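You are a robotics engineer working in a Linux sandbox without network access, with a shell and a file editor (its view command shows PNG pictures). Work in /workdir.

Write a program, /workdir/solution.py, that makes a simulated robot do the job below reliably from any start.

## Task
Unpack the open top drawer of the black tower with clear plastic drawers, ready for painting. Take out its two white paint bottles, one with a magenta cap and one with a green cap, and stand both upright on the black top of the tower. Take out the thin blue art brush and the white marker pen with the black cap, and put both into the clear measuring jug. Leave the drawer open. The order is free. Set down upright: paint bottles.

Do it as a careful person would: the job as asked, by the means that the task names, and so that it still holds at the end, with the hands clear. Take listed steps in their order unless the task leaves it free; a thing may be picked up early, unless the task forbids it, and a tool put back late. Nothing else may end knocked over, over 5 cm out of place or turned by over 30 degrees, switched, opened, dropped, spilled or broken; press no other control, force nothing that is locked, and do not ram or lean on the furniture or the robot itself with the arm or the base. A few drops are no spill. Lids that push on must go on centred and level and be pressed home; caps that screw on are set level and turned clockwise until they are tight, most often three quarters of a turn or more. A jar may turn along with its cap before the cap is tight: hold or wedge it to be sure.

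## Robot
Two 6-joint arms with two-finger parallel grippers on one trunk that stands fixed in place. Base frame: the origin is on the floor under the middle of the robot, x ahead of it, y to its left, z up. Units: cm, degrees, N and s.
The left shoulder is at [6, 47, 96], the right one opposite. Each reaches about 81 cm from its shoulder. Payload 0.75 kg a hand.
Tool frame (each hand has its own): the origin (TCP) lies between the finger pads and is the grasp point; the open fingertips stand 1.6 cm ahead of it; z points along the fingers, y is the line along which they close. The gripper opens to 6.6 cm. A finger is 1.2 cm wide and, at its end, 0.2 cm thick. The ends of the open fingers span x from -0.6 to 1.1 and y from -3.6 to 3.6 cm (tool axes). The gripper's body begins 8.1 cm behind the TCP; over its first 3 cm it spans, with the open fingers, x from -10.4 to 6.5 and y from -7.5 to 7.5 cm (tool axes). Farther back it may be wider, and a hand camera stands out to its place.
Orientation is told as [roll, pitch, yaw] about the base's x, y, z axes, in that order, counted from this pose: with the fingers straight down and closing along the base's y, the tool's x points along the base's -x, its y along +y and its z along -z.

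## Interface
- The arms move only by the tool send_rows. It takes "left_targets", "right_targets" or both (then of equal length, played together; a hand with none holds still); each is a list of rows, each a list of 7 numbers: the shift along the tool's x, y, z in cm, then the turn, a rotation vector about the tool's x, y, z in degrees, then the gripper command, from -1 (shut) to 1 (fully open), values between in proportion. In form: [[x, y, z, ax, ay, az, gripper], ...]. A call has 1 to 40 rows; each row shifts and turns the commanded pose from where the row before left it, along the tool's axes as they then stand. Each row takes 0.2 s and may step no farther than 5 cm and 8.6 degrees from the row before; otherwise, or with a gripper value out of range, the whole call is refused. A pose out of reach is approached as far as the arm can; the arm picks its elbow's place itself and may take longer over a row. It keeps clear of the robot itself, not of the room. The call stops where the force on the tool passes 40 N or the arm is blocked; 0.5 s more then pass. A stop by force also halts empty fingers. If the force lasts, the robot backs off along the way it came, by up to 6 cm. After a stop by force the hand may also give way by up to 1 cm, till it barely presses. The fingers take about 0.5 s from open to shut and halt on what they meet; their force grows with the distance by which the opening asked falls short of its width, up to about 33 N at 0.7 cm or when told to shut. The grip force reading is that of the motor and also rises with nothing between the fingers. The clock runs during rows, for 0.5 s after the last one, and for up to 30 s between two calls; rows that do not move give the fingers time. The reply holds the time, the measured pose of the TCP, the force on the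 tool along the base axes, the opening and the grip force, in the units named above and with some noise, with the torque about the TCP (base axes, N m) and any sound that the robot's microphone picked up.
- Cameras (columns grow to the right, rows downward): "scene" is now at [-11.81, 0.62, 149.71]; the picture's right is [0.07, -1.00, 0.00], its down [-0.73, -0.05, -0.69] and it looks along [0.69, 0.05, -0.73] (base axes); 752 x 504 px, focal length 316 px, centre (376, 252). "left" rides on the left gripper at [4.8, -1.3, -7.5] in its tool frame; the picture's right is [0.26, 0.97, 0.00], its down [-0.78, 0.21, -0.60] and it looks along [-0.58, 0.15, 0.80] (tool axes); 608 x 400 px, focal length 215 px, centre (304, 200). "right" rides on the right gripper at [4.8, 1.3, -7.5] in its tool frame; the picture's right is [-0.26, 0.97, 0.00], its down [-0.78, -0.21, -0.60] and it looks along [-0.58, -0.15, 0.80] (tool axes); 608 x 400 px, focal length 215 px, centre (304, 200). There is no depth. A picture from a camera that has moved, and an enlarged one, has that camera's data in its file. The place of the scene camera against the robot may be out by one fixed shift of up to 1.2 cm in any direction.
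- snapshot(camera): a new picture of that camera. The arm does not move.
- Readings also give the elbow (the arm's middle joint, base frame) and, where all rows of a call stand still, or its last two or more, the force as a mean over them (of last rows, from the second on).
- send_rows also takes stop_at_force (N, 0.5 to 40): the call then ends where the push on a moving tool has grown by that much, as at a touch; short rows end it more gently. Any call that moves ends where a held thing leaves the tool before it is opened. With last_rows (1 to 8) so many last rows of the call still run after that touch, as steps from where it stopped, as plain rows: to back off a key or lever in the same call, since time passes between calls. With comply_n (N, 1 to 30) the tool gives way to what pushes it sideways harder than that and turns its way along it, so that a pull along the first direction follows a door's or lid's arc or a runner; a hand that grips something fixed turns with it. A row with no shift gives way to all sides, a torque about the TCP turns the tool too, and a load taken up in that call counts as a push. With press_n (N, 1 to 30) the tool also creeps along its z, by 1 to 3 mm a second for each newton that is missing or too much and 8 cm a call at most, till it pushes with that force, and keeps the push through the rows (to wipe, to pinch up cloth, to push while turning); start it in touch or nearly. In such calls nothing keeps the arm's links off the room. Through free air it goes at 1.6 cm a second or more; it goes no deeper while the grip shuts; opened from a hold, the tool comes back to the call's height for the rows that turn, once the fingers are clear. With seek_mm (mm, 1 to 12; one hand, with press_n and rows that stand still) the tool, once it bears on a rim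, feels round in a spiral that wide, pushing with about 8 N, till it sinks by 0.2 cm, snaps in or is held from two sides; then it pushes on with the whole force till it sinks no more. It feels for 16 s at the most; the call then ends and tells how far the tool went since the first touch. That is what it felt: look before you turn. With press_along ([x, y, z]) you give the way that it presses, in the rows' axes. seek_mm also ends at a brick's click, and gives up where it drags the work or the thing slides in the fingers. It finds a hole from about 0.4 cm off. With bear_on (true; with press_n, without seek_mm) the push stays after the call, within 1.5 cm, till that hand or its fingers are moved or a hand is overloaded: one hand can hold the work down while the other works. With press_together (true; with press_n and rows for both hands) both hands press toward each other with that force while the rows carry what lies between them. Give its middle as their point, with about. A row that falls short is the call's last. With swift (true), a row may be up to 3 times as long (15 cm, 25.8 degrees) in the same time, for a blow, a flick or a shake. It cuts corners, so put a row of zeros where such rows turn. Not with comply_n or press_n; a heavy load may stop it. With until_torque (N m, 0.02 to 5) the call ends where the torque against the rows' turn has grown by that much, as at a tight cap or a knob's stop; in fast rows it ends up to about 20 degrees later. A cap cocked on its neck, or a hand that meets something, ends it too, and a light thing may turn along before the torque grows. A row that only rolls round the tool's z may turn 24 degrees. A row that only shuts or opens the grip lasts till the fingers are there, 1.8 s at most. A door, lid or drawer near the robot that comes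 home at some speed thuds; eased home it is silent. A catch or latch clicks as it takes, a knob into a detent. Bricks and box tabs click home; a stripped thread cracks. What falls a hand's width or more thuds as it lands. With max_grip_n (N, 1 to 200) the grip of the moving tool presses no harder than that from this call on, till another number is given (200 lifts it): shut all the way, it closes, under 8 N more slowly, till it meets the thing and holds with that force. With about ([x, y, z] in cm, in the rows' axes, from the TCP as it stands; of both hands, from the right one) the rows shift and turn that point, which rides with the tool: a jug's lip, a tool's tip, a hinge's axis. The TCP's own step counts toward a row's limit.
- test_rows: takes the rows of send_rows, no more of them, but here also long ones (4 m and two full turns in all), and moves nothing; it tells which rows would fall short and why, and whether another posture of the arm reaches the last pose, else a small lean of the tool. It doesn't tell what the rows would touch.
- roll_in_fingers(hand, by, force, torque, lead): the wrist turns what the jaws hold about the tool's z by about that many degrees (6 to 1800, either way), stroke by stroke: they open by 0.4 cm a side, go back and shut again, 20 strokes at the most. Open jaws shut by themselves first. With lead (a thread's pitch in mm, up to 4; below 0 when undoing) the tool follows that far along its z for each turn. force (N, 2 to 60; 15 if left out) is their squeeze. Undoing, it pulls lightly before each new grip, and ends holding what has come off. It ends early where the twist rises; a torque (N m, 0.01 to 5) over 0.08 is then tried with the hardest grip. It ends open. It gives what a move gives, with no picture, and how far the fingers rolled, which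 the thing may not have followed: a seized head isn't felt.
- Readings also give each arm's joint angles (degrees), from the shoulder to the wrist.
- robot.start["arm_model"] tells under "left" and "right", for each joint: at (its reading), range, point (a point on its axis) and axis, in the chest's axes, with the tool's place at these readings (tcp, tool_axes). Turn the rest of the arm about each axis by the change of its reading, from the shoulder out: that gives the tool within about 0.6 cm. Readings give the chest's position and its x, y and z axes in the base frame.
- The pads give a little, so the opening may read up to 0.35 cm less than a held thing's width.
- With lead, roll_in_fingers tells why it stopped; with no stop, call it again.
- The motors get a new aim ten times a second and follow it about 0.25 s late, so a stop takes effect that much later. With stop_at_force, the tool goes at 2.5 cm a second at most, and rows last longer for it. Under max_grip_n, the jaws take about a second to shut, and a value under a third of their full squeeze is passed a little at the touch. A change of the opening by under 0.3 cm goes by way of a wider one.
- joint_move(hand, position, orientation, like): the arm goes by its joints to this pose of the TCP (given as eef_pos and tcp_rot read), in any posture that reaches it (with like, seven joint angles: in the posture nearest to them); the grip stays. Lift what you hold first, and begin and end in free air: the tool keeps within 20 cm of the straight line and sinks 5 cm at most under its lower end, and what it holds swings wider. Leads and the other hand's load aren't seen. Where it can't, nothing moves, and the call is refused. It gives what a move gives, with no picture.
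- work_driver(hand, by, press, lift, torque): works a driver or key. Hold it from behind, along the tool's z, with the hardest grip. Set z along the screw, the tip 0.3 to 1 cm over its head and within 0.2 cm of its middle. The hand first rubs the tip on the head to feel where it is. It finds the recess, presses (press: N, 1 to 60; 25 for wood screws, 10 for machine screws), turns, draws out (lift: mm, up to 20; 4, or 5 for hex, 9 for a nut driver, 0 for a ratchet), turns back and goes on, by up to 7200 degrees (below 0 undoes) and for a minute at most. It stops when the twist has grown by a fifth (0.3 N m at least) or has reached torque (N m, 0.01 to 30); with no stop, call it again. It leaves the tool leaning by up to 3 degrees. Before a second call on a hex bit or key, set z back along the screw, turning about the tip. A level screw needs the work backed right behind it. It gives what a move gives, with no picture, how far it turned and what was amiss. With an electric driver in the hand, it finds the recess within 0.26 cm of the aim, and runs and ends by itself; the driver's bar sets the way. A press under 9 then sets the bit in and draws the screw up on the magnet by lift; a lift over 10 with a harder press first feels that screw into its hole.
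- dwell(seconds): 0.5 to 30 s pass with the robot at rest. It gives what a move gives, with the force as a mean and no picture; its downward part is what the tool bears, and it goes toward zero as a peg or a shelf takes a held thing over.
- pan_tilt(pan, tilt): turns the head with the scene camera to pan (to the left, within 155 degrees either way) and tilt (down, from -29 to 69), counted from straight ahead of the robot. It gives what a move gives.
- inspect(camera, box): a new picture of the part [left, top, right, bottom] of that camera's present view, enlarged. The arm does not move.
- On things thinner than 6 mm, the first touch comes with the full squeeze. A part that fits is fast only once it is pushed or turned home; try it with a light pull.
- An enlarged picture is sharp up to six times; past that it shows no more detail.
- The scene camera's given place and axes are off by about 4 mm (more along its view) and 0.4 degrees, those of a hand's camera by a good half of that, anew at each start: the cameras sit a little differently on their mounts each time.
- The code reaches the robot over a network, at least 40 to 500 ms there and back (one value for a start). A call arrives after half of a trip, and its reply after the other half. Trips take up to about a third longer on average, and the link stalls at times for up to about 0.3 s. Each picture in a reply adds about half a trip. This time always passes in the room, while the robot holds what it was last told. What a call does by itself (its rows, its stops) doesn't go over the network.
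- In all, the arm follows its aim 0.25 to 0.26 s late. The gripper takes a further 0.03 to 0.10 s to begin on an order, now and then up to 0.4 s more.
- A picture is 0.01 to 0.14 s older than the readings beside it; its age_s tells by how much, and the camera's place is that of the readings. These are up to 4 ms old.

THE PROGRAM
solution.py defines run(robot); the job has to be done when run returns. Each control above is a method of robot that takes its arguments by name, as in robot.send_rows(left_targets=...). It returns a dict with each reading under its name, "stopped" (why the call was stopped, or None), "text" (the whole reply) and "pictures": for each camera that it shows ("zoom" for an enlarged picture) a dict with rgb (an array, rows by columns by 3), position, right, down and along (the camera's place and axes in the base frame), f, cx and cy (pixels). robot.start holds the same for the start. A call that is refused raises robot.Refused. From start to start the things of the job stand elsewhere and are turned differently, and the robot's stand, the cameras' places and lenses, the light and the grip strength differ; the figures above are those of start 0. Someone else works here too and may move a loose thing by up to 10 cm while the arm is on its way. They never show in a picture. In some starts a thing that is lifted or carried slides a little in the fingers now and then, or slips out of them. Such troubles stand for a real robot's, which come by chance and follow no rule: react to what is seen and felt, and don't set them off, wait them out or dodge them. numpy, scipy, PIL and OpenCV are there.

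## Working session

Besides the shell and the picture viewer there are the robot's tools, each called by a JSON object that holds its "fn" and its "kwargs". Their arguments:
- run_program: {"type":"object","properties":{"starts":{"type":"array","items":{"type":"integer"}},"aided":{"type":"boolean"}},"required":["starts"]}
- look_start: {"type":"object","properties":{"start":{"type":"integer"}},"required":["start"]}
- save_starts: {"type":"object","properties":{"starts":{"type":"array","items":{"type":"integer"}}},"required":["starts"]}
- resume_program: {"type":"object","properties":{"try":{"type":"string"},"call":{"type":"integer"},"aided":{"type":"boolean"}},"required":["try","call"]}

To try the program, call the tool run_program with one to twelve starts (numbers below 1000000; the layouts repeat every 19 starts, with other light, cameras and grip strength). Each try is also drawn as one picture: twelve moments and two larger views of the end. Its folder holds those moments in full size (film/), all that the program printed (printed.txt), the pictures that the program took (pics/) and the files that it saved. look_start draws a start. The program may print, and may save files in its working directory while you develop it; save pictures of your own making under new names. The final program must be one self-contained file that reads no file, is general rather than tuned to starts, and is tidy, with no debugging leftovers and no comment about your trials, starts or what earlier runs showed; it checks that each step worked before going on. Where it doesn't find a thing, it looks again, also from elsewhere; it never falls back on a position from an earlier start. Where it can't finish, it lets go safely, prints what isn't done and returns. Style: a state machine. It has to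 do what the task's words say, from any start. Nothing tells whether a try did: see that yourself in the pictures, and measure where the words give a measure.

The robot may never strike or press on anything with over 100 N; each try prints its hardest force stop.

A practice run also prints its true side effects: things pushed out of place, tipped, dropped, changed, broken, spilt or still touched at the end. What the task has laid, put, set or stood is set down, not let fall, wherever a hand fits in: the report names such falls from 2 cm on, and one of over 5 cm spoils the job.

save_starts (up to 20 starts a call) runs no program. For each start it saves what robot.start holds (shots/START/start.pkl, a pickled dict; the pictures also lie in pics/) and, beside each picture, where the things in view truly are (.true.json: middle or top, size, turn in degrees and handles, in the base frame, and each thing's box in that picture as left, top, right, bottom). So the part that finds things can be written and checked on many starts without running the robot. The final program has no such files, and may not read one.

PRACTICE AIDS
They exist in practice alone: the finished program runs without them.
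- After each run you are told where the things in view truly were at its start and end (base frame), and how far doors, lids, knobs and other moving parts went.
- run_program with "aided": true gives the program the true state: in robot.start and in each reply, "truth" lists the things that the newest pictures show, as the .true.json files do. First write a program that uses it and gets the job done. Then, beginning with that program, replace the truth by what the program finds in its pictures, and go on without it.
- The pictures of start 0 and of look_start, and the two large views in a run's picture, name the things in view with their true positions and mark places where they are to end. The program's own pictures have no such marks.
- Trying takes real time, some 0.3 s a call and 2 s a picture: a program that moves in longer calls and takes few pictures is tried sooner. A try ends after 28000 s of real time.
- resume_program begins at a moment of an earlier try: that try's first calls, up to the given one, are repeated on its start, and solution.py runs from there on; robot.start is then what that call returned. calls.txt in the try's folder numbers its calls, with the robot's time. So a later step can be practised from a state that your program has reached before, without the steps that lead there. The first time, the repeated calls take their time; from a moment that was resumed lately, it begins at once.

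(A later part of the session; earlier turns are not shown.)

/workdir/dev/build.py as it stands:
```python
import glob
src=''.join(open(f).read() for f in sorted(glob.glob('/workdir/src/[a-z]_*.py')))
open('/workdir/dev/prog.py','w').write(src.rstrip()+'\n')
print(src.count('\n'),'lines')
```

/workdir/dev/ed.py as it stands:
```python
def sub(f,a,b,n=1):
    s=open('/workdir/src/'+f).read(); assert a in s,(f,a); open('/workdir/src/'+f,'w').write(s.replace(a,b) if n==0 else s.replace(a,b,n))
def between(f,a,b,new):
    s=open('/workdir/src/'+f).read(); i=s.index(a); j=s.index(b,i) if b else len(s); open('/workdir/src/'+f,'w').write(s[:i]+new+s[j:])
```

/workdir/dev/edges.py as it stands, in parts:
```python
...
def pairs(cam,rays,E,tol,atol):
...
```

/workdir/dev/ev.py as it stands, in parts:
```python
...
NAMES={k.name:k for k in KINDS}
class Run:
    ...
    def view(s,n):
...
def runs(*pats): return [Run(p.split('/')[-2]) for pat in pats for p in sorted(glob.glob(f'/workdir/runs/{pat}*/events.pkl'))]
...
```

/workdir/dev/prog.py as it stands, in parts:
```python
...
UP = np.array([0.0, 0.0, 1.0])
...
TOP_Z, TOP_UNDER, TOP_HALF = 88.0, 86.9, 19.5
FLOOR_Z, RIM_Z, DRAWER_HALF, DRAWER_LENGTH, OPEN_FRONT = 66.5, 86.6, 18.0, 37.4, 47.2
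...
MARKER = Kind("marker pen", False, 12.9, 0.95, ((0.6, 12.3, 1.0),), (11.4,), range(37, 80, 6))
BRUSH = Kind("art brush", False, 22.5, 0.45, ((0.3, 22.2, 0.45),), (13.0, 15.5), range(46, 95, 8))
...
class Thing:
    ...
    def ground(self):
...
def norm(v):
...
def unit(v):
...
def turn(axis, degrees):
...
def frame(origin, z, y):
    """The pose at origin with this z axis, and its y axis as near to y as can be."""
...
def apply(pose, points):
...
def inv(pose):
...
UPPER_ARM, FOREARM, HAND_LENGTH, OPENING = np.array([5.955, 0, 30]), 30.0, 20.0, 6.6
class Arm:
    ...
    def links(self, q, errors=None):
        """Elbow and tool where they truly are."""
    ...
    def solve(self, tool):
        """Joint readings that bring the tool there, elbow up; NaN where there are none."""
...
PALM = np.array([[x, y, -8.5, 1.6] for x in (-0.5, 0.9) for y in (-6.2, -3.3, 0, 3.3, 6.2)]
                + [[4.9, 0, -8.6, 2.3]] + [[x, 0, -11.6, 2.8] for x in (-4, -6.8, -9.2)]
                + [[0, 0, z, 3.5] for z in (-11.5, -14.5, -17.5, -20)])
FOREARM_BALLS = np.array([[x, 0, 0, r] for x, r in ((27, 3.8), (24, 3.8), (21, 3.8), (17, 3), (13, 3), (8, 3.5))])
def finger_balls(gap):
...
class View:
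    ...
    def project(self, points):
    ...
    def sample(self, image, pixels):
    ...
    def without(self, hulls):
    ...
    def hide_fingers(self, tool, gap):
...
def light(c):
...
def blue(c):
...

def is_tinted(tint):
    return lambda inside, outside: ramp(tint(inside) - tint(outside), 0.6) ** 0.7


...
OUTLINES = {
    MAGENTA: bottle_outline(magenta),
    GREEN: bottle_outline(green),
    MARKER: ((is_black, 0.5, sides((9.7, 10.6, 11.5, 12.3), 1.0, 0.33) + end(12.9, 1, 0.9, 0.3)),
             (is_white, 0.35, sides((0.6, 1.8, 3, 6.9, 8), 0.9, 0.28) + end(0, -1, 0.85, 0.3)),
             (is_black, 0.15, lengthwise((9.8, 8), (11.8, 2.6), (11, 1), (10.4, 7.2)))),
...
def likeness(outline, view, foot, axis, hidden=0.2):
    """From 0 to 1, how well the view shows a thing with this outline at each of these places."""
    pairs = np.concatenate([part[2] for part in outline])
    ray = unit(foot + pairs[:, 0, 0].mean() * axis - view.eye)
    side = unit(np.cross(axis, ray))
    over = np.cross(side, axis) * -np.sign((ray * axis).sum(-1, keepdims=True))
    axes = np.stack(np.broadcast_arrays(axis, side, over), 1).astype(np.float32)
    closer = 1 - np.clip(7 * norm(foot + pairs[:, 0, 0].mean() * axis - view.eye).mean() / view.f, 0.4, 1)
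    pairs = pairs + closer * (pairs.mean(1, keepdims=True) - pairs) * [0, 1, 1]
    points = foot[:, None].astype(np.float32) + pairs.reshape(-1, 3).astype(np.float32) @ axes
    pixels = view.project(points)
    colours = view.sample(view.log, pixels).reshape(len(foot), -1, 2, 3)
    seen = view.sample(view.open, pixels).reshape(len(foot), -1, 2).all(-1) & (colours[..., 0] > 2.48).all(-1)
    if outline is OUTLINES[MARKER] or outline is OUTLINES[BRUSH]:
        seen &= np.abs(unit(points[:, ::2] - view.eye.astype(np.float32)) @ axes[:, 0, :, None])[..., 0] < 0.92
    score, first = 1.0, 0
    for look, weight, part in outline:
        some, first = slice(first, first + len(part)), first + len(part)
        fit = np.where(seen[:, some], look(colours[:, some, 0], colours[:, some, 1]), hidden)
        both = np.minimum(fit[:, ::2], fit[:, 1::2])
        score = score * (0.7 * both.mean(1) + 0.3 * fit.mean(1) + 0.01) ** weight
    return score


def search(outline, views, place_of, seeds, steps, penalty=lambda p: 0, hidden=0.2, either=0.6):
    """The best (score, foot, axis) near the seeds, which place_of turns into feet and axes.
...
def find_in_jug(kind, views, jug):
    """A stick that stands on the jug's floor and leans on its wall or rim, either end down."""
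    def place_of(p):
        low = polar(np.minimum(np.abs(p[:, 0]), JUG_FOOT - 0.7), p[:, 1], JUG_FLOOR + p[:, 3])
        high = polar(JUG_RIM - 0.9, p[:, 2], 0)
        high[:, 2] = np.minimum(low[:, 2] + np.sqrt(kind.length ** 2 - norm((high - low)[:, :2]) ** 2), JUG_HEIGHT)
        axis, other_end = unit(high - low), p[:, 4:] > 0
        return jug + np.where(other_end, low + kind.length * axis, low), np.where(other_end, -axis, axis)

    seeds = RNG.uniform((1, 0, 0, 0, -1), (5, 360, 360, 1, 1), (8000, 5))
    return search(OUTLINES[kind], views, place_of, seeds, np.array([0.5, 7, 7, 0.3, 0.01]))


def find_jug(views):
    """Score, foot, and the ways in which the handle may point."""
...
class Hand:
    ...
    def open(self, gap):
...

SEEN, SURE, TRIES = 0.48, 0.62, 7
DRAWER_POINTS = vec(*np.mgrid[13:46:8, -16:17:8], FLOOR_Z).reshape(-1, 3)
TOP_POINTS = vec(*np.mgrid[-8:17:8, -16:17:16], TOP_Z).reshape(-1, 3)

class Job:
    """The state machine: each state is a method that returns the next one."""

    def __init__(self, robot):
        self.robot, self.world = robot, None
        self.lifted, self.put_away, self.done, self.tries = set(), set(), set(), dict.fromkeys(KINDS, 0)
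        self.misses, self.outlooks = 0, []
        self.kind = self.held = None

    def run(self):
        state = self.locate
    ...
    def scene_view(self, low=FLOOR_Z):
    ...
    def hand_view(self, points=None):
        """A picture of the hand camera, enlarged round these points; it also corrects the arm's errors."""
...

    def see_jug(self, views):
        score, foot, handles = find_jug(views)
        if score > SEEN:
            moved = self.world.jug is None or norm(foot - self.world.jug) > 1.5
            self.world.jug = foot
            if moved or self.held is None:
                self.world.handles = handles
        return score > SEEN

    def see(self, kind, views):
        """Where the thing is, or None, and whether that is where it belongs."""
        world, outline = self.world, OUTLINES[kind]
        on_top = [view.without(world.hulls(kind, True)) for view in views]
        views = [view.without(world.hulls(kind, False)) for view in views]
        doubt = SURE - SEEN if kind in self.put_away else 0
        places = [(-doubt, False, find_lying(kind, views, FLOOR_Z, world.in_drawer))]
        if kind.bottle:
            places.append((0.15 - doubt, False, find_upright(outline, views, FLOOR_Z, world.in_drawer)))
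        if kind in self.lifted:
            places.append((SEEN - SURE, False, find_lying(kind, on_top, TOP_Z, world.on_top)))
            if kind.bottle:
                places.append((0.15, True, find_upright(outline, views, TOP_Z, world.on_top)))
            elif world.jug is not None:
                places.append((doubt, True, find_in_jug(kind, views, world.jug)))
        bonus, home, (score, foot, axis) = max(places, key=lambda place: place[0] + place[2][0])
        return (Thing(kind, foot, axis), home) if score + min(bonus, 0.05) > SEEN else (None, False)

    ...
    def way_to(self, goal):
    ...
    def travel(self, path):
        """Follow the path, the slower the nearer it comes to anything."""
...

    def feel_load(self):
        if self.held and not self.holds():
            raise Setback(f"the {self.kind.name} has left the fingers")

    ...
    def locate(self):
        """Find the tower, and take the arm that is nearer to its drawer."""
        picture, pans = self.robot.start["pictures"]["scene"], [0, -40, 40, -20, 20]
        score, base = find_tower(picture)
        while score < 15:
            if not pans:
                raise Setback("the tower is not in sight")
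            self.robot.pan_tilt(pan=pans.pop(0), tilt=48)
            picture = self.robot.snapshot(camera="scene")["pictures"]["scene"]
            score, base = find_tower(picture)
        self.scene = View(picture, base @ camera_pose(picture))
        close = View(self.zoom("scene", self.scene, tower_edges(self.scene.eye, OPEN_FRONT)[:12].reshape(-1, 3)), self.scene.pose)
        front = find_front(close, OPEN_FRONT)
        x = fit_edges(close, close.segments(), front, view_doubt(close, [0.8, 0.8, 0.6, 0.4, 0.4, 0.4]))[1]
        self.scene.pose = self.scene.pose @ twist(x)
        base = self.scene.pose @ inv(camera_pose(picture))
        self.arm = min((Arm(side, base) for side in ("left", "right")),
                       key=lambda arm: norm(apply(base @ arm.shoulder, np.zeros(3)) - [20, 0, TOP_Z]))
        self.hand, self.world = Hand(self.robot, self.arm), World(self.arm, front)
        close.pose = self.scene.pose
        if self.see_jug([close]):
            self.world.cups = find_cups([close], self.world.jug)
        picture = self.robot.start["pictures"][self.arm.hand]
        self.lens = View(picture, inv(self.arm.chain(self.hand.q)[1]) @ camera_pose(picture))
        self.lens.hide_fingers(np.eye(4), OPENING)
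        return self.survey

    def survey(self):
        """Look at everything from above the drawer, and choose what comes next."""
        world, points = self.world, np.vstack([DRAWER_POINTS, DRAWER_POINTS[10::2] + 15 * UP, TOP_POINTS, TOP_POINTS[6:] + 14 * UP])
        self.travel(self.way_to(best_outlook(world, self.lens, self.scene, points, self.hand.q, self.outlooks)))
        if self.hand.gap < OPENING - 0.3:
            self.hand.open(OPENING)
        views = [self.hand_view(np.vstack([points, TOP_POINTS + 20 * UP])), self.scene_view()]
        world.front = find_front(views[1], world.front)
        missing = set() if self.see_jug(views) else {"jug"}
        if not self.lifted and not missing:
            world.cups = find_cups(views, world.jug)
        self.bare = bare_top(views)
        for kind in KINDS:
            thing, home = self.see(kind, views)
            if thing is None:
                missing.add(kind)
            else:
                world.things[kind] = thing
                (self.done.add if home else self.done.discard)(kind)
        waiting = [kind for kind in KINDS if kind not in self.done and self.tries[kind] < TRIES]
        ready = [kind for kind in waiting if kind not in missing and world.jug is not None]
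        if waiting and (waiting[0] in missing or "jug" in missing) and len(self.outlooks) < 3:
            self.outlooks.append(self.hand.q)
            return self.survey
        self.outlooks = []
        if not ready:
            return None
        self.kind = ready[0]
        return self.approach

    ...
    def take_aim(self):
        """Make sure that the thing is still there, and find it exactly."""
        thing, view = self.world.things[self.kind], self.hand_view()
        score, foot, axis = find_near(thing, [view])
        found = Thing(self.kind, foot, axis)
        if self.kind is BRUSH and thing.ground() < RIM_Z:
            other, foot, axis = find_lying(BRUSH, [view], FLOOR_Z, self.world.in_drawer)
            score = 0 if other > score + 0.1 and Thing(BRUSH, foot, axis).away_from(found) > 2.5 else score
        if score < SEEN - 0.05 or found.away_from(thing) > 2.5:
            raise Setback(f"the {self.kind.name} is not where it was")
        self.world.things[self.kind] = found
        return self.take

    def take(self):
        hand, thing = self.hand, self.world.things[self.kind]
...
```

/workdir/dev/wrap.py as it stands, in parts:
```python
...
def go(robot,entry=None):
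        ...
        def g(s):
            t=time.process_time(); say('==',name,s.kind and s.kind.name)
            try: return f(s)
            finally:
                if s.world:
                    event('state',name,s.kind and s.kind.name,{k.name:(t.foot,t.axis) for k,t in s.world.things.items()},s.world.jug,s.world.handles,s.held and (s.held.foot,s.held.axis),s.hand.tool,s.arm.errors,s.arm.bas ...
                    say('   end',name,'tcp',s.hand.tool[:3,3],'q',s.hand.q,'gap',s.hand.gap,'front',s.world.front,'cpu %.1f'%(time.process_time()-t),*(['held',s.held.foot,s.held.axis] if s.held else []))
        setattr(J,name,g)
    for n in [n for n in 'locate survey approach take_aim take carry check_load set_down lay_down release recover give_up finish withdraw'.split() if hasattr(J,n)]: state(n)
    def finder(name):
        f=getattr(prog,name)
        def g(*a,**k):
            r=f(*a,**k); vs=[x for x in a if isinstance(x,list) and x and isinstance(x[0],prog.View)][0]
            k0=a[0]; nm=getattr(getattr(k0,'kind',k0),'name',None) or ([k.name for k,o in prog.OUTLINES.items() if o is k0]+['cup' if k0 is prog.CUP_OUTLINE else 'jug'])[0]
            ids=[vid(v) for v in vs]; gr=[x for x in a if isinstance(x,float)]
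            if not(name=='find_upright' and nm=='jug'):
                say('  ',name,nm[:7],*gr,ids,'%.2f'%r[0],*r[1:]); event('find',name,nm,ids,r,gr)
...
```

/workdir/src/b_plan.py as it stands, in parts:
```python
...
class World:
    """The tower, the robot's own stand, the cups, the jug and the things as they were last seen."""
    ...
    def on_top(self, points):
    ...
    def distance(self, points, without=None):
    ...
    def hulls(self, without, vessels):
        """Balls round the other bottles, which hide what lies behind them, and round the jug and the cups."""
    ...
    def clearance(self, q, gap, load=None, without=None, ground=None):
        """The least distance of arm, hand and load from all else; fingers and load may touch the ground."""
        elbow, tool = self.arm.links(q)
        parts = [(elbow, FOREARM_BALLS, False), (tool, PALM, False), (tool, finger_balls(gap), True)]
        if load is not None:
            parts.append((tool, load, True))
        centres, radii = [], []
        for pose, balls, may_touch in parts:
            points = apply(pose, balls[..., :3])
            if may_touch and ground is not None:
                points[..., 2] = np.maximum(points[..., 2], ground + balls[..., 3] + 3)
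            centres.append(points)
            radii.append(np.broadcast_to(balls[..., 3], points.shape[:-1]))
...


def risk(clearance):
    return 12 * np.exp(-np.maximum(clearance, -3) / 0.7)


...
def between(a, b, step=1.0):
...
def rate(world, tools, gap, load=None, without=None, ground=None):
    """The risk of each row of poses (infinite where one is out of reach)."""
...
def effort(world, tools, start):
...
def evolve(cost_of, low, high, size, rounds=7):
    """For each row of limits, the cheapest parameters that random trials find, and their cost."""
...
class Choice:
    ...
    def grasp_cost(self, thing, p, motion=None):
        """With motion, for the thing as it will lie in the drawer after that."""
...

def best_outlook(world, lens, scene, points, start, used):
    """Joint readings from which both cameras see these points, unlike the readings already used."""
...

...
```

```bash
cd /workdir/dev; python3 - <<'EOF'
from ed import *
between('b_plan.py','def best_outlook',None,'''def best_outlook(world, lens, scene, start, used):
    """Joint readings from which both cameras see into the drawer and onto the top, unlike those already used."""
    arm, points = world.arm, SIGHTS
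    middle = points.mean(0)

    def tools(p):
        return frame(p[:, :3], unit(middle - p[:, :3]), (0, 1, 0)) @ turn(Z, p[:, 3]) @ turn(X, -p[:, 4]) @ inv(lens.pose)

    def cost_of(p):
        eye, tool = p[:, None, :3], tools(p)
        seen = lens.sample(lens.open, lens.project(apply(inv(tool), points))) > 0
        passing = eye + (points - eye) * ((TOP_Z - eye[..., 2:]) / (points[:, 2:] - eye[..., 2:]))
        seen &= (points[:, 2] >= TOP_Z) | (world.on_top(passing) > 0)
        q = np.nan_to_num(arm.solve(tool))
        balls = np.hstack([apply(arm.links(q)[0], FOREARM_BALLS[:, :3]), apply(tool, PALM[::2, :3])]) - scene.eye
        covered = (unit(balls) @ unit(points - scene.eye).T > np.cos(6 / norm(balls))[..., None]).any(1)
        cost = 30 * (1 - seen.mean(1)) + 30 * covered.mean(1) + 0.06 * norm(p[:, :3] - middle)
        cost += rate(world, tool[:, None], OPENING) + effort(world, tool, start) + 0.3 * np.maximum(105 - tool[:, 2, 3], 0)
        for other in used:
            apart, rolled = norm((tool - arm.tool(other))[:, :3, 3]), q[:, 5] - other[5]
            cost += 8 * np.exp(-(apart / 13) ** 2) + 8 * np.exp(-(rolled / 70) ** 2)
        return cost

    p = evolve(cost_of, (15, -25, 100, -180, 10), (65, 40, 140, 180, 30), 3000)[0]
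    return arm.solve(tools(p)[0])


''')
sub('b_plan.py','def best_outlook','''SIGHTS = np.array([(x, y, z) for xs, step, z in (((13, 21, 29, 37, 45), 8, FLOOR_Z), ((29, 37, 45), 16, FLOOR_Z + 15),
                                                 ((-8, 0, 8, 16), 16, TOP_Z), ((8, 16), 16, TOP_Z + 14))
                   for x in xs for y in range(-16, 17, step)])


def best_outlook''')
between('f_job.py','DRAWER_POINTS = ','\n\nclass Job','')
between('f_job.py','''        world, points = self.world, np.vstack([DRAWER''','''        world.front = find_front''','''        world = self.world
        self.go_to_outlook()
        if self.hand.gap < OPENING - 0.3:
            self.hand.open(OPENING)
        views = [self.hand_view(np.vstack([SIGHTS, SIGHTS[SIGHTS[:, 2] == TOP_Z] + 20 * UP])), self.scene_view()]
''')
sub('f_job.py','''        if waiting and (waiting[0] in missing or "jug" in missing) and len(self.outlooks) < 3:
            self.outlooks.append(self.hand.q)
''','''        if waiting and (waiting[0] in missing or "jug" in missing) and len(self.outlooks) < 4:
''')
sub('f_job.py','''    def feel_load(self):''','''    def go_to_outlook(self):
        self.outlooks.append(best_outlook(self.world, self.lens, self.scene, self.hand.q, self.outlooks))
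        self.travel(self.way_to(self.outlooks[-1]))

    def feel_load(self):''')
sub('f_job.py','''        self.lens.hide_fingers(np.eye(4), OPENING)
        return self.survey
''','''        self.lens.hide_fingers(np.eye(4), OPENING)
        return self.learn_arm

    def learn_arm(self):
        """Look at the tower from unlike postures, which shows the errors of the arm's readings."""
        for _ in range(3):
            self.go_to_outlook()
            self.hand_view()
        self.outlooks = []
        return self.survey
''')
between('a_base.py','''        """The least distance of arm''','''

def risk(''','''        """How far forearm, palm, fingers and load are from all else; fingers and load may touch the ground."""
        elbow, tool = self.arm.links(q)
        parts = [(elbow, FOREARM_BALLS, False), (tool, PALM, False), (tool, finger_balls(gap), True)]
        if load is not None:
            parts.append((tool, load, True))
        centres, radii = [], []
        for pose, balls, may_touch in parts:
            points = apply(pose, balls[..., :3])
            if may_touch and ground is not None:
                points[..., 2] = np.maximum(points[..., 2], ground + balls[..., 3] + 3)
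            centres.append(points)
            radii.append(np.broadcast_to(balls[..., 3], points.shape[:-1]))
        room = self.distance(np.concatenate(centres, -2), without) - np.concatenate(radii, -1)
        each = np.minimum.reduceat(room, np.cumsum([0] + [r.shape[-1] for r in radii[:-1]]), -1)
        return -0.7 * np.logaddexp.reduce(-each / 0.7, -1)
''')
sub('f_job.py','''        self.world.things[self.kind] = found
        return self.take
''','''        self.world.things[self.kind] = found
        before, now = (self.choice.grasp_cost(t, self.grasp[None])[0] for t in (thing, found))
        return self.take if now < 1.5 * before + 3 or self.tries[self.kind] > 3 else self.approach
''')
between('f_job.py','    def see_jug','    def see(self','''    def see_jug(self, views):
        score, foot, handles = find_jug([view.without(self.world.hulls(None, False)) for view in views])
        if score > JUG_SEEN:
            moved = self.world.jug is None or norm(foot - self.world.jug) > 1.5
            self.world.jug = foot
            if moved or self.held is None:
                self.world.handles = handles
        return score > JUG_SEEN

''')
sub('f_job.py','SEEN, SURE, TRIES = 0.48, 0.62, 7','JUG_SEEN, SEEN, SURE, TRIES = 0.42, 0.48, 0.62, 7')
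EOF
sed -i "s/'locate survey/'locate learn_arm survey/" wrap.py; python3 build.py; grep -n "SEEN, SURE, TRIES" -A5 prog.py | head; cat > t_jug.py <<'EOF'
from ev import *
np.set_printoptions(precision=2,suppress=True,linewidth=170)
# colours along the true brush in the jug
for R in runs(*sys.argv[1:]):
    for e in R.ev:
        if e[1]=='find' and e[2]=='find_in_jug' and 'brush' in e[3]:
            sc,foot,axis=e[5]; print(R.run,e[0],'%.2f'%sc)
            for n in e[4]:
                v=R.view(n); P=foot+np.arange(2,16,2.)[:,None]*axis; side=unit(np.cross(axis,P-v.eye))
                i=v.sample(v.log,v.project(P)); o=(v.sample(v.log,v.project(P+.7*side))+v.sample(v.log,v.project(P-.7*side)))/2
                print('   blue',blue(i),'step',blue(i)-blue(o),'dark',light(o)-light(i))
EOF
python3 t_jug.py 011 009_start4 008 | head -40
```

```text
1438 lines
1107:SEEN, SURE, TRIES = 0.48, 0.62, 7
1108-
1109-
1110-class Job:
1111-    """The state machine: each state is a method that returns the next one."""
1112-
011_start5 127 0.29
   blue [-0.12 -0.08 -0.05 -0.04  0.03 -0.02  0.12] step [0.05 0.05 0.07 0.14 0.15 0.17 0.23] dark [-0.15 -0.02  0.18  0.22  0.23  0.21  0.19]
   blue [0.42 0.03 0.1  0.11 0.1  0.12 0.04] step [ 0.23 -0.07  0.17  0.2   0.18  0.19  0.12] dark [ 0.47  0.12  0.01  0.46  0.12  0.1  -0.3 ]
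011_start5 130 0.33
   blue [-0.17 -0.13 -0.14 -0.15 -0.12 -0.11 -0.09] step [-0.    0.03 -0.03 -0.04 -0.06 -0.04 -0.04] dark [ 0.09 -0.27 -0.12 -0.55 -0.33 -0.31 -0.26]
   blue [0.07 0.12 0.14 0.11 0.11 0.12 0.11] step [0.03 0.21 0.22 0.18 0.19 0.19 0.21] dark [ 0.12  0.14  0.61  0.18  0.11 -0.01  0.12]
011_start5 133 0.39
   blue [-0.13 -0.1  -0.01  0.07  0.13  0.17  0.13] step [0.03 0.05 0.18 0.23 0.26 0.26 0.22] dark [-0.41  0.48  0.1   0.11  0.14  0.17 -0.08]
   blue [0.15 0.1  0.1  0.14 0.1  0.14 0.07] step [-0.01  0.14  0.2   0.23  0.18  0.2   0.15] dark [-0.01  0.03  0.43  0.45  0.16  0.09 -0.17]
011_start5 136 0.35
   blue [-0.08 -0.06 -0.11 -0.07 -0.06 -0.08 -0.12] step [ 0.04  0.08  0.02  0.1  -0.   -0.04  0.  ] dark [ 0.14  0.11  0.16  0.17  0.08 -0.04 -0.68]
   blue [0.15 0.09 0.1  0.14 0.1  0.13 0.07] step [0.03 0.1  0.19 0.23 0.19 0.2  0.16] dark [-0.05  0.04  0.27  0.42  0.12  0.11 -0.2 ]
011_start6 110 0.61
   blue [0.02 0.24 0.34 0.45 0.43 0.31 0.35] step [0.01 0.23 0.33 0.42 0.41 0.26 0.27] dark [0.01 0.37 0.57 0.46 0.5  0.19 0.09]
   blue [-0.07 -0.08  0.    0.22  0.44  0.46  0.22] step [-0.03 -0.11  0.01  0.27  0.47  0.42  0.13] dark [-0.02 -0.22 -0.31  0.07  0.07  0.17  0.24]
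009_start4 205 0.65
   blue [-0.19 -0.19 -0.2  -0.22 -0.16 -0.16 -0.18] step [ 0.    0.   -0.01 -0.03  0.01 -0.    0.  ] dark [ 0.   -0.01 -0.01  0.05  0.03  0.02  0.06]
   blue [0.33 0.4  0.31 0.34 0.21 0.22 0.21] step [0.33 0.4  0.37 0.46 0.3  0.3  0.26] dark [ 0.26  0.29  0.23  0.33  0.16  0.17 -0.01]
008_start0 122 0.12
   blue [ 0.   -0.09 -0.09 -0.09 -0.07 -0.09 -0.08] step [ 0.    0.    0.   -0.    0.   -0.01 -0.01] dark [ 0.    0.01 -0.    0.   -0.01  0.07  0.08]
   blue [-0.1  -0.1  -0.25 -0.27  0.01 -0.05 -0.06] step [-0.   -0.01 -0.01  0.    0.   -0.   -0.  ] dark [ 0.01 -0.04 -0.02  0.03 -0.04 -0.04  0.16]
008_start0 153 0.68
   blue [0.1  0.09 0.14 0.17 0.23 0.27 0.17] step [0.07 0.08 0.14 0.2  0.25 0.31 0.2 ] dark [-0.06 -0.39 -0.35 -0.07  0.21  0.26  0.22]
   blue [0.27 0.3  0.34 0.32 0.38 0.57 0.51] step [0.24 0.27 0.28 0.29 0.37 0.55 0.51] dark [-0.04 -0.13 -0.23  0.24  0.26  0.21  0.16]Traceback (most recent call last):
  File "<stdin>", line 65, in <module>
  File "/workdir/dev/ed.py", line 4, in between
    s=open('/workdir/src/'+f).read(); i=s.index(a); j=s.index(b,i) if b else len(s); open('/workdir/src/'+f,'w').write(s[:i]+new+s[j:])
                                        ~~~~~~~^^^
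ValueError: substring not found
```

```bash
cd /workdir/dev; python3 - <<'EOF'
from ed import *
between('b_plan.py','''        """The least distance of arm''','''

def risk(''','''        """How far forearm, palm, fingers and load are from all else; fingers and load may touch the ground."""
        elbow, tool = self.arm.links(q)
        parts = [(elbow, FOREARM_BALLS, False), (tool, PALM, False), (tool, finger_balls(gap), True)]
        if load is not None:
            parts.append((tool, load, True))
        centres, radii = [], []
        for pose, balls, may_touch in parts:
            points = apply(pose, balls[..., :3])
            if may_touch and ground is not None:
                points[..., 2] = np.maximum(points[..., 2], ground + balls[..., 3] + 3)
            centres.append(points)
            radii.append(np.broadcast_to(balls[..., 3], points.shape[:-1]))
        room = self.distance(np.concatenate(centres, -2), without) - np.concatenate(radii, -1)
        each = np.minimum.reduceat(room, np.cumsum([0] + [r.shape[-1] for r in radii[:-1]]), -1)
        return -0.7 * np.logaddexp.reduce(-each / 0.7, -1)
''')
sub('f_job.py','''        self.world.things[self.kind] = found
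        return self.take
''','''        self.world.things[self.kind] = found
        before, now = (self.choice.grasp_cost(t, self.grasp[None])[0] for t in (thing, found))
        return self.take if now < 1.5 * before + 3 or self.tries[self.kind] > 3 else self.approach
''')
between('f_job.py','    def see_jug','    def see(self','''    def see_jug(self, views):
        score, foot, handles = find_jug([view.without(self.world.hulls(None, False)) for view in views])
        if score > JUG_SEEN:
            moved = self.world.jug is None or norm(foot - self.world.jug) > 1.5
            self.world.jug = foot
            if moved or self.held is None:
                self.world.handles = handles
        return score > JUG_SEEN

''')
sub('f_job.py','SEEN, SURE, TRIES = 0.48, 0.62, 7','JUG_SEEN, SEEN, SURE, TRIES = 0.42, 0.48, 0.62, 7')
sub('d_find.py','''    if outline is OUTLINES[MARKER] or outline is OUTLINES[BRUSH]:
''','''    if pairs[..., 1].max() < 1.5:       # a thin thing shows nothing end on
''')
sub('d_find.py','''def is_tinted(tint):''','''def veiled(look):
    return lambda inside, outside: look(inside + 0.8 * (inside - outside), outside)


def is_tinted(tint):''')
sub('d_find.py','''    return search(OUTLINES[kind], views, place_of, seeds, np.array([0.5, 7, 7, 0.3, 0.01]))''','''    outline = [(veiled(look), weight, pairs) for look, weight, pairs in OUTLINES[kind]]
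    return search(outline, views, place_of, seeds, np.array([0.5, 7, 7, 0.3, 0.01]))''')
EOF
python3 build.py; cat > t_jug.py <<'EOF'
from ev import *
import prog
np.set_printoptions(precision=2,suppress=True,linewidth=170)
out={}
for R in runs(*sys.argv[1:]):
    for e in R.ev:
        if e[1]=='find' and e[2]=='find_jug' and len(e[4])==2:
            st=[s for s in R.ev if s[1]=='state' and s[0]>=e[0]][0]
            if st[2]!='survey' or e[5][0]<.45: continue
            w=World(None,47.2); w.things={NAMES[n]:Thing(NAMES[n],*x) for n,x in st[4].items()}
            vs=[R.view(n).without(w.hulls(None,False)) for n in e[4]]
            raw=R.raw(e[0]+12); raw0=R.raw(e[0])
            def inj(name):
                x=[t for n,t in raw0.values() if name in t['name'] and 'centre' in t]
                return bool(x) and apply(R.B,np.array(x[0]['centre'],float))[2]>88
            key=(inj('marker pen'),inj('brush'))
            for k in (MARKER,BRUSH):
                if not key[0] and np.random.rand()<.6: continue
                out.setdefault((k.name,key),[]).append(find_in_jug(k,vs,e[5][1])[0])
for k in sorted(out): print(k,np.sort(out[k]))
EOF
time python3 t_jug.py 011 009_start4 009_start2 008
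```

```text
1446 lines
('art brush', (np.False_, np.False_)) [0.19 0.21 0.21 0.22 0.22 0.23 0.23 0.24 0.24 0.24 0.24 0.24]
('art brush', (np.True_, np.False_)) [0.27 0.27 0.27 0.27 0.28 0.28 0.28 0.28 0.28 0.28 0.28]
('art brush', (np.True_, np.True_)) [0.6  0.6  0.61 0.68 0.7  0.75 0.76 0.8 ]
('marker pen', (np.False_, np.False_)) [0.29 0.33 0.34 0.35 0.36 0.38 0.39 0.4  0.4  0.41]
('marker pen', (np.True_, np.False_)) [0.57 0.67 0.72 0.72 0.74 0.76 0.78 0.81 0.89 0.95 0.98]
('marker pen', (np.True_, np.True_)) [0.5  0.53 0.55 0.58 0.62 0.8  0.82 0.87]
real	0m39.560s
user	0m38.386s
sys	0m2.192s
```

```bash
cd /workdir/dev; python3 - <<'EOF'
from ed import *
sub('f_job.py','score + min(bonus, 0.05) > SEEN','score + min(bonus, 0) > SEEN')
EOF
python3 build.py; python3 -m pyflakes prog.py 2>&1 | head
```

```text
1446 lines
python3.13: No module named pyflakes
```

{"fn": "run_program", "kwargs": {"starts": [7,8,9,10,11,12,13,14,15,16,17,20], "aided": true}}

```text
start 7: the program ran to its end; ended at 319 s after 117 calls; force stops 0; side effects: none; picture: runs/012_start7/film.png
truly, at the start (base frame, cm): magenta paint bottle middle [42.1, 2.3, 73.9], turned 123.0 degrees; plastic drawer tower top top [66.0, -2.3, 88.0], turned -135.0 degrees; sea green paint bottle middle [54.4, 30.8, 73.9], turned 19.0 degrees; art brush middle [48.4, 18.0, 67.0], turned -87.0 degrees; measuring jug middle [56.7, 1.9, 95.2], turned 161.0 degrees; marker pen middle [34.7, 20.5, 67.5], turned 135.0 degrees
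truly, at the end (base frame, cm): magenta paint bottle middle [66.4, 14.0, 95.4], turned 162.0 degrees; sea green paint bottle middle [46.6, -2.8, 95.4], turned -67.0 degrees; art brush middle [55.8, 3.7, 98.3], turned -21.0 degrees; measuring jug middle [56.7, 2.0, 95.2], turned 162.0 degrees; marker pen middle [56.9, 0.8, 95.5], turned 27.0 degrees; lid middle [46.6, -2.8, 102.2], turned -67.0 degrees; lid middle [66.4, 14.0, 102.2], turned 162.0 degrees; tower's top drawer middle [45.8, 17.8, 72.9], slid to 27.67 (shut 0.0, open 30.4); marker cap middle [56.7, 0.8, 90.4], turned 27.0 degrees
truly, parts that move: tower's top drawer slides from 0 (shut) to 304 (open) mm: 280 at the start, 276.7 to 280.2 on the way, 276.7 at the end; tower's second drawer slides from 0 (shut) to 304 (open) mm: 0 at the start, 0 to 0 on the way, 0 at the end
All four things are in their places.

start 8: the program ran to its end; ended at 325 s after 120 calls; force stops 0; side effects: none; picture: runs/012_start8/film.png
truly, at the start (base frame, cm): magenta paint bottle middle [36.9, 7.8, 73.9], turned 103.0 degrees; sea green paint bottle middle [54.2, 27.8, 73.9], turned 10.0 degrees; art brush middle [49.9, 15.8, 67.0], turned 141.0 degrees; measuring jug middle [55.4, -2.6, 95.2], turned 55.0 degrees; marker pen middle [34.7, 20.5, 67.5], turned 135.0 degrees; lid middle [36.9, 7.8, 80.8], turned 103.0 degrees
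truly, at the end (base frame, cm): magenta paint bottle middle [64.1, 12.1, 95.4], turned 170.0 degrees; plastic drawer tower top top [66.0, -2.3, 88.0], turned -135.0 degrees; sea green paint bottle middle [56.5, 8.8, 95.4], turned -84.0 degrees; art brush middle [56.7, -3.6, 97.8], turned -29.0 degrees; measuring jug middle [55.4, -2.6, 95.2], turned 55.0 degrees; marker pen middle [56.3, -5.5, 95.3], turned 44.0 degrees; lid middle [56.5, 8.8, 102.2], turned -84.0 degrees; lid middle [64.1, 12.1, 102.2], turned 170.0 degrees; tower's top drawer middle [45.6, 18.0, 72.9], slid to 27.97 (shut 0.0, open 30.4); marker cap middle [54.6, -4.5, 90.6], turned 44.0 degrees
truly, parts that move: tower's top drawer slides from 0 (shut) to 304 (open) mm: 280 at the start, 279.7 to 280.3 on the way, 279.7 at the end; tower's second drawer slides from 0 (shut) to 304 (open) mm: 0 at the start, 0 to 0 on the way, 0 at the end
All four things are in their places.

start 9: the program ran to its end; ended at 310 s after 121 calls; force stops 0; side effects: none; picture: runs/012_start9/film.png
truly, at the start (base frame, cm): magenta paint bottle middle [45.2, 10.3, 73.9], turned 156.0 degrees; sea green paint bottle middle [51.6, 21.9, 73.9], turned -65.0 degrees; art brush middle [41.3, 19.1, 67.0], turned -136.0 degrees; measuring jug middle [52.9, -1.6, 95.2], turned -130.0 degrees; marker pen middle [34.7, 20.5, 67.5], turned 135.0 degrees
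truly, at the end (base frame, cm): magenta paint bottle middle [63.6, 11.6, 95.4], turned 168.0 degrees; sea green paint bottle middle [66.1, 19.2, 95.4], turned -116.0 degrees; art brush middle [55.7, -1.3, 97.7], turned 128.0 degrees; measuring jug middle [52.9, -1.6, 95.2], turned -130.0 degrees; marker pen middle [54.9, -2.7, 95.3], turned 35.0 degrees; lid middle [63.6, 11.6, 102.2], turned 168.0 degrees; lid middle [66.1, 19.2, 102.2], turned -116.0 degrees; marker cap middle [53.9, -1.0, 90.6], turned 35.0 degrees; tower's top drawer middle [46.2, 17.4, 72.9], slid to 27.13 (shut 0.0, open 30.4)
truly, parts that move: tower's top drawer slides from 0 (shut) to 304 (open) mm: 280 at the start, 271.3 to 280 on the way, 271.3 at the end; tower's second drawer slides from 0 (shut) to 304 (open) mm: 0 at the start, 0 to 0 on the way, 0 at the end
All four things are in their places.

start 10: the program ran to its end; ended at 387 s after 126 calls; force stops 0; side effects: none; picture: runs/012_start10/film.png
truly, at the start (base frame, cm): magenta paint bottle middle [38.9, 10.2, 73.9], turned 121.0 degrees; plastic drawer tower top top [66.0, -2.3, 88.0], turned -135.0 degrees; sea green paint bottle middle [48.9, 29.5, 73.9], turned -81.0 degrees; art brush middle [53.2, 19.3, 67.0], turned 44.0 degrees; measuring jug middle [61.1, 5.7, 95.2], turned 108.0 degrees; marker pen middle [34.7, 20.5, 67.5], turned 135.0 degrees; lid middle [38.9, 10.2, 80.8], turned 121.0 degrees
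truly, at the end (base frame, cm): magenta paint bottle middle [49.0, -2.8, 95.4], turned 153.0 degrees; sea green paint bottle middle [66.0, 16.5, 95.4], turned 180.0 degrees; art brush middle [61.9, 1.9, 97.3], turned 112.0 degrees; measuring jug middle [61.2, 5.7, 95.2], turned 108.0 degrees; marker pen middle [63.8, 2.8, 95.3], turned 53.0 degrees; lid middle [49.0, -2.8, 102.2], turned 153.0 degrees; lid middle [66.0, 16.5, 102.2], turned 180.0 degrees; tower's top drawer middle [45.9, 17.8, 72.9], slid to 27.58 (shut 0.0, open 30.4); marker cap middle [61.9, 2.9, 90.6], turned 53.0 degrees
truly, parts that move: tower's top drawer slides from 0 (shut) to 304 (open) mm: 280 at the start, 275.8 to 280.2 on the way, 275.8 at the end; tower's second drawer slides from 0 (shut) to 304 (open) mm: 0 at the start, 0 to 0 on the way, 0 at the end
All four things are in their places.

start 11: the program ran to its end; ended at 430 s after 147 calls; force stops 0; side effects: none; picture: runs/012_start11/film.png
truly, at the start (base frame, cm): magenta paint bottle middle [38.0, 12.1, 73.9], turned 89.0 degrees; sea green paint bottle middle [45.0, 28.6, 73.9], turned 74.0 degrees; art brush middle [58.5, 14.3, 67.0], turned -111.0 degrees; measuring jug middle [53.1, -1.9, 95.2], turned 6.0 degrees; marker pen middle [34.7, 20.5, 67.5], turned 135.0 degrees; lid middle [38.0, 12.1, 80.8], turned 89.0 degrees; lid middle [45.0, 28.6, 80.8], turned 74.0 degrees
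truly, at the end (base frame, cm): magenta paint bottle middle [62.8, 11.5, 95.4], turned 137.0 degrees; plastic drawer tower top top [66.0, -2.3, 88.0], turned -135.0 degrees; sea green paint bottle middle [66.2, 18.3, 95.4], turned -30.0 degrees; art brush middle [53.5, -2.5, 97.8], turned -31.0 degrees; measuring jug middle [53.1, -1.9, 95.2], turned 6.0 degrees; marker pen middle [52.7, -4.2, 95.3], turned 24.0 degrees; lid middle [62.8, 11.5, 102.2], turned 137.0 degrees; lid middle [66.2, 18.3, 102.2], turned -30.0 degrees; marker cap middle [52.2, -2.4, 90.6], turned 24.0 degrees; tower's top drawer middle [45.4, 18.3, 72.9], slid to 28.33 (shut 0.0, open 30.4)
truly, parts that move: tower's top drawer slides from 0 (shut) to 304 (open) mm: 280 at the start, 276.4 to 285.2 on the way, 283.3 at the end; tower's second drawer slides from 0 (shut) to 304 (open) mm: 0 at the start, 0 to 0 on the way, 0 at the end; tower's third drawer slides from 0 (shut) to 304 (open) mm: 0 at the start, 0 to 0 on the way, 0 at the end
take: the fingers have missed the art brush
take_aim: the art brush is not where it was
All four things are in their places.

start 12: the program ran to its end; ended at 369 s after 127 calls; force stops 0; side effects: none; picture: runs/012_start12/film.png
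truly, at the start (base frame, cm): magenta paint bottle middle [42.4, 7.1, 73.9], turned -70.0 degrees; sea green paint bottle middle [56.4, 24.0, 73.9], turned 175.0 degrees; art brush middle [58.0, 14.9, 67.0], turned 38.0 degrees; measuring jug middle [60.0, 3.3, 95.2], turned -143.0 degrees; marker pen middle [34.7, 20.5, 67.5], turned 135.0 degrees; lid middle [42.4, 7.1, 80.8], turned -70.0 degrees
truly, at the end (base frame, cm): magenta paint bottle middle [47.8, -2.4, 95.4], turned -75.0 degrees; sea green paint bottle middle [66.8, 16.1, 95.4], turned 116.0 degrees; art brush middle [63.1, 2.3, 97.9], turned 89.0 degrees; measuring jug middle [60.0, 3.3, 95.2], turned -143.0 degrees; marker pen middle [61.8, 4.2, 95.5], turned -14.0 degrees; lid middle [66.8, 16.1, 102.2], turned 116.0 degrees; lid middle [47.8, -2.4, 102.2], turned -75.0 degrees; tower's top drawer middle [45.7, 17.9, 72.9], slid to 27.79 (shut 0.0, open 30.4); marker cap middle [61.7, 4.3, 90.4], turned -14.0 degrees
truly, parts that move: tower's top drawer slides from 0 (shut) to 304 (open) mm: 280 at the start, 277.9 to 280.1 on the way, 277.9 at the end; tower's second drawer slides from 0 (shut) to 304 (open) mm: 0 at the start, 0 to 0 on the way, 0 at the end; tower's third drawer slides from 0 (shut) to 304 (open) mm: 0 at the start, 0 to 0 on the way, 0 at the end
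All four things are in their places.

start 13: the program ran to its end; ended at 368 s after 123 calls; force stops 0; side effects: none; picture: runs/012_start13/film.png
truly, at the start (base frame, cm): magenta paint bottle middle [40.2, 4.8, 73.9], turned 74.0 degrees; sea green paint bottle middle [54.2, 30.1, 73.9], turned -57.0 degrees; art brush middle [58.1, 15.2, 67.0], turned 66.0 degrees; measuring jug middle [51.9, -1.3, 95.2], turned -100.0 degrees; marker pen middle [34.7, 20.5, 67.5], turned 135.0 degrees
truly, at the end (base frame, cm): magenta paint bottle middle [65.1, 12.1, 95.4], turned 121.0 degrees; plastic drawer tower top top [66.0, -2.3, 88.0], turned -135.0 degrees; sea green paint bottle middle [58.5, 10.3, 95.4], turned -169.0 degrees; art brush middle [53.7, -1.0, 97.7], turned 156.0 degrees; measuring jug middle [51.9, -1.3, 95.2], turned -100.0 degrees; marker pen middle [54.8, -0.6, 95.4], turned 18.0 degrees; lid middle [58.5, 10.3, 102.2], turned -169.0 degrees; lid middle [65.1, 12.1, 102.2], turned 121.0 degrees; marker cap middle [52.9, -0.5, 90.6], turned 18.0 degrees; tower's top drawer middle [45.8, 17.8, 72.9], slid to 27.72 (shut 0.0, open 30.4)
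truly, parts that move: tower's top drawer slides from 0 (shut) to 304 (open) mm: 280 at the start, 277.2 to 280.3 on the way, 277.2 at the end; tower's second drawer slides from 0 (shut) to 304 (open) mm: 0 at the start, 0 to 0 on the way, 0 at the end; tower's third drawer slides from 0 (shut) to 304 (open) mm: 0 at the start, 0 to 0 on the way, 0 at the end
All four things are in their places.

start 14: the program ran to its end; ended at 304 s after 119 calls; force stops 0; side effects: none; picture: runs/012_start14/film.png
truly, at the start (base frame, cm): magenta paint bottle middle [32.4, 10.1, 73.9], turned 51.0 degrees; plastic drawer tower top top [66.0, -2.3, 88.0], turned -135.0 degrees; sea green paint bottle middle [44.0, 36.3, 73.9], turned -154.0 degrees; art brush middle [49.4, 10.0, 67.0], turned 82.0 degrees; measuring jug middle [55.8, -0.3, 95.2], turned -68.0 degrees; marker pen middle [34.7, 20.5, 67.5], turned 135.0 degrees; lid middle [32.4, 10.1, 80.8], turned 51.0 degrees
truly, at the end (base frame, cm): magenta paint bottle middle [65.5, 15.1, 95.4], turned 143.0 degrees; plastic drawer tower top top [66.0, -2.3, 88.0], turned -135.0 degrees; sea green paint bottle middle [45.3, -2.9, 95.4], turned 80.0 degrees; art brush middle [57.1, 0.6, 97.8], turned -28.0 degrees; measuring jug middle [55.8, -0.3, 95.2], turned -68.0 degrees; marker pen middle [57.2, -0.9, 95.4], turned 46.0 degrees; lid middle [65.5, 15.1, 102.2], turned 143.0 degrees; lid middle [45.3, -2.9, 102.2], turned 80.0 degrees; tower's top drawer middle [45.7, 17.9, 72.9], slid to 27.83 (shut 0.0, open 30.4); marker cap middle [56.1, 0.3, 90.6], turned 46.0 degrees
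truly, parts that move: tower's top drawer slides from 0 (shut) to 304 (open) mm: 280 at the start, 278.3 to 280.4 on the way, 278.3 at the end; tower's second drawer slides from 0 (shut) to 304 (open) mm: 0 at the start, 0 to 0 on the way, 0 at the end
All four things are in their places.

start 15: the program ran to its end; ended at 353 s after 119 calls; force stops 0; side effects: none; picture: runs/012_start15/film.png
truly, at the start (base frame, cm): magenta paint bottle middle [40.1, 3.3, 73.9], turned 44.0 degrees; plastic drawer tower top top [66.0, -2.3, 88.0], turned -135.0 degrees; sea green paint bottle middle [45.9, 34.3, 73.9], turned 68.0 degrees; art brush middle [50.8, 11.1, 67.0], turned -15.0 degrees; measuring jug middle [49.8, -2.0, 95.2], turned -173.0 degrees; marker pen middle [34.7, 20.5, 67.5], turned 135.0 degrees
truly, at the end (base frame, cm): magenta paint bottle middle [64.1, 11.1, 95.4], turned 95.0 degrees; plastic drawer tower top top [66.0, -2.3, 88.0], turned -135.0 degrees; sea green paint bottle middle [65.6, 18.6, 95.4], turned -59.0 degrees; art brush middle [52.9, -2.7, 97.7], turned 140.0 degrees; measuring jug middle [49.8, -2.0, 95.2], turned -173.0 degrees; marker pen middle [52.9, -4.5, 95.5], turned 46.0 degrees; lid middle [65.6, 18.6, 102.2], turned -59.0 degrees; lid middle [64.1, 11.1, 102.2], turned 95.0 degrees; marker cap middle [52.1, -3.4, 90.6], turned 46.0 degrees; tower's top drawer middle [45.6, 18.0, 72.9], slid to 27.94 (shut 0.0, open 30.4)
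truly, parts that move: tower's top drawer slides from 0 (shut) to 304 (open) mm: 280 at the start, 279.4 to 280.4 on the way, 279.4 at the end; tower's second drawer slides from 0 (shut) to 304 (open) mm: 0 at the start, 0 to 0 on the way, 0 at the end
All four things are in their places.

start 16: the program ran to its end; ended at 395 s after 144 calls; force stops 0; side effects: jug tipped; cup spare was pushed out of place; cup spare was pushed out of place; jug was pushed out of place; picture: runs/012_start16/film.png
truly, at the start (base frame, cm): magenta paint bottle middle [38.5, 7.2, 73.9], turned 10.0 degrees; plastic drawer tower top top [66.0, -2.3, 88.0], turned -135.0 degrees; sea green paint bottle middle [46.7, 37.1, 73.9], turned -157.0 degrees; art brush middle [52.8, 14.0, 67.0], turned 151.0 degrees; measuring jug middle [64.6, 12.3, 95.2], turned -152.0 degrees; marker pen middle [34.7, 20.5, 67.5], turned 135.0 degrees; lid middle [38.5, 7.2, 80.8], turned 10.0 degrees
truly, at the end (base frame, cm): magenta paint bottle middle [48.8, -2.7, 95.4], turned 50.0 degrees; sea green paint bottle middle [53.9, 3.8, 95.4], turned 94.0 degrees; art brush middle [75.0, -7.0, 88.7], turned -43.0 degrees; measuring jug middle [69.0, -0.4, 92.8], turned -144.0 degrees; marker pen middle [72.4, -1.5, 89.4], turned 37.0 degrees
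truly, parts that move: tower's top drawer slides from 0 (shut) to 304 (open) mm: 280 at the start, 277.6 to 280.1 on the way, 277.6 at the end; tower's second drawer slides from 0 (shut) to 304 (open) mm: 0 at the start, 0 to 0 on the way, 0 at the end
carry: stopped in row 10 (left hand): the held thing left the tool; the commanded pose is now the measured one
set_down: stopped in row 7 (left hand): the held thing left the tool; the commanded pose is now the measured one
Not done: art brush

start 17: the program ran to its end; ended at 389 s after 130 calls; force stops 0; side effects: none; picture: runs/012_start17/film.png
truly, at the start (base frame, cm): magenta paint bottle middle [35.8, 6.4, 73.9], turned -33.0 degrees; plastic drawer tower top top [66.0, -2.3, 88.0], turned -135.0 degrees; sea green paint bottle middle [47.0, 19.4, 73.9], turned 11.0 degrees; art brush middle [57.8, 13.5, 67.0], turned -154.0 degrees; measuring jug middle [56.5, 2.6, 95.2], turned 174.0 degrees; marker pen middle [34.7, 20.5, 67.5], turned 135.0 degrees
truly, at the end (base frame, cm): magenta paint bottle middle [66.3, 16.3, 95.4], turned 59.0 degrees; sea green paint bottle middle [46.8, -2.8, 95.4], turned -17.0 degrees; art brush middle [57.5, 4.3, 97.7], turned 90.0 degrees; measuring jug middle [56.5, 2.6, 95.2], turned 175.0 degrees; marker pen middle [59.2, 1.4, 95.5], turned 29.0 degrees; lid middle [66.3, 16.3, 102.2], turned 59.0 degrees; lid middle [46.8, -2.8, 102.2], turned -17.0 degrees; tower's top drawer middle [45.8, 17.8, 72.9], slid to 27.71 (shut 0.0, open 30.4); marker cap middle [59.1, 1.3, 90.4], turned 29.0 degrees
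truly, parts that move: tower's top drawer slides from 0 (shut) to 304 (open) mm: 280 at the start, 277.1 to 280.1 on the way, 277.1 at the end; tower's second drawer slides from 0 (shut) to 304 (open) mm: 0 at the start, 0 to 0 on the way, 0 at the end; tower's third drawer slides from 0 (shut) to 304 (open) mm: 0 at the start, 0 to 0 on the way, 0 at the end
carry: stopped in row 8 (left hand): the held thing left the tool; the commanded pose is now the measured one
All four things are in their places.

start 20: the program ran to its end; ended at 411 s after 163 calls; force stops 0; side effects: none; picture: runs/012_start20/film.png
truly, at the start (base frame, cm): magenta paint bottle middle [44.2, -28.7, 73.9], turned -67.0 degrees; sea green paint bottle middle [63.0, -22.3, 73.9], turned -117.0 degrees; art brush middle [55.5, -19.8, 67.0], turned 90.0 degrees; measuring jug middle [47.1, -41.8, 95.2], turned 9.0 degrees; marker pen middle [49.1, -10.0, 67.5], turned 90.0 degrees
truly, at the end (base frame, cm): magenta paint bottle middle [67.4, -36.8, 95.4], turned 20.0 degrees; sea green paint bottle middle [44.1, -61.0, 95.4], turned -131.0 degrees; art brush middle [46.6, -43.5, 97.7], turned -58.0 degrees; measuring jug middle [47.1, -41.8, 95.2], turned 9.0 degrees; marker pen middle [47.0, -42.7, 94.1], turned -140.0 degrees; marker cap middle [49.3, -43.1, 98.6], turned -140.0 degrees; lid middle [44.1, -61.0, 102.2], turned -131.0 degrees
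truly, parts that move: tower's top drawer slides from 0 (shut) to 304 (open) mm: 280 at the start, 280 to 286.2 on the way, 286.2 at the end; tower's second drawer slides from 0 (shut) to 304 (open) mm: 0 at the start, 0 to 0 on the way, 0 at the end
set_down: the bottle has not met the top
set_down: the bottle has not met the top
All four things are in their places.
```

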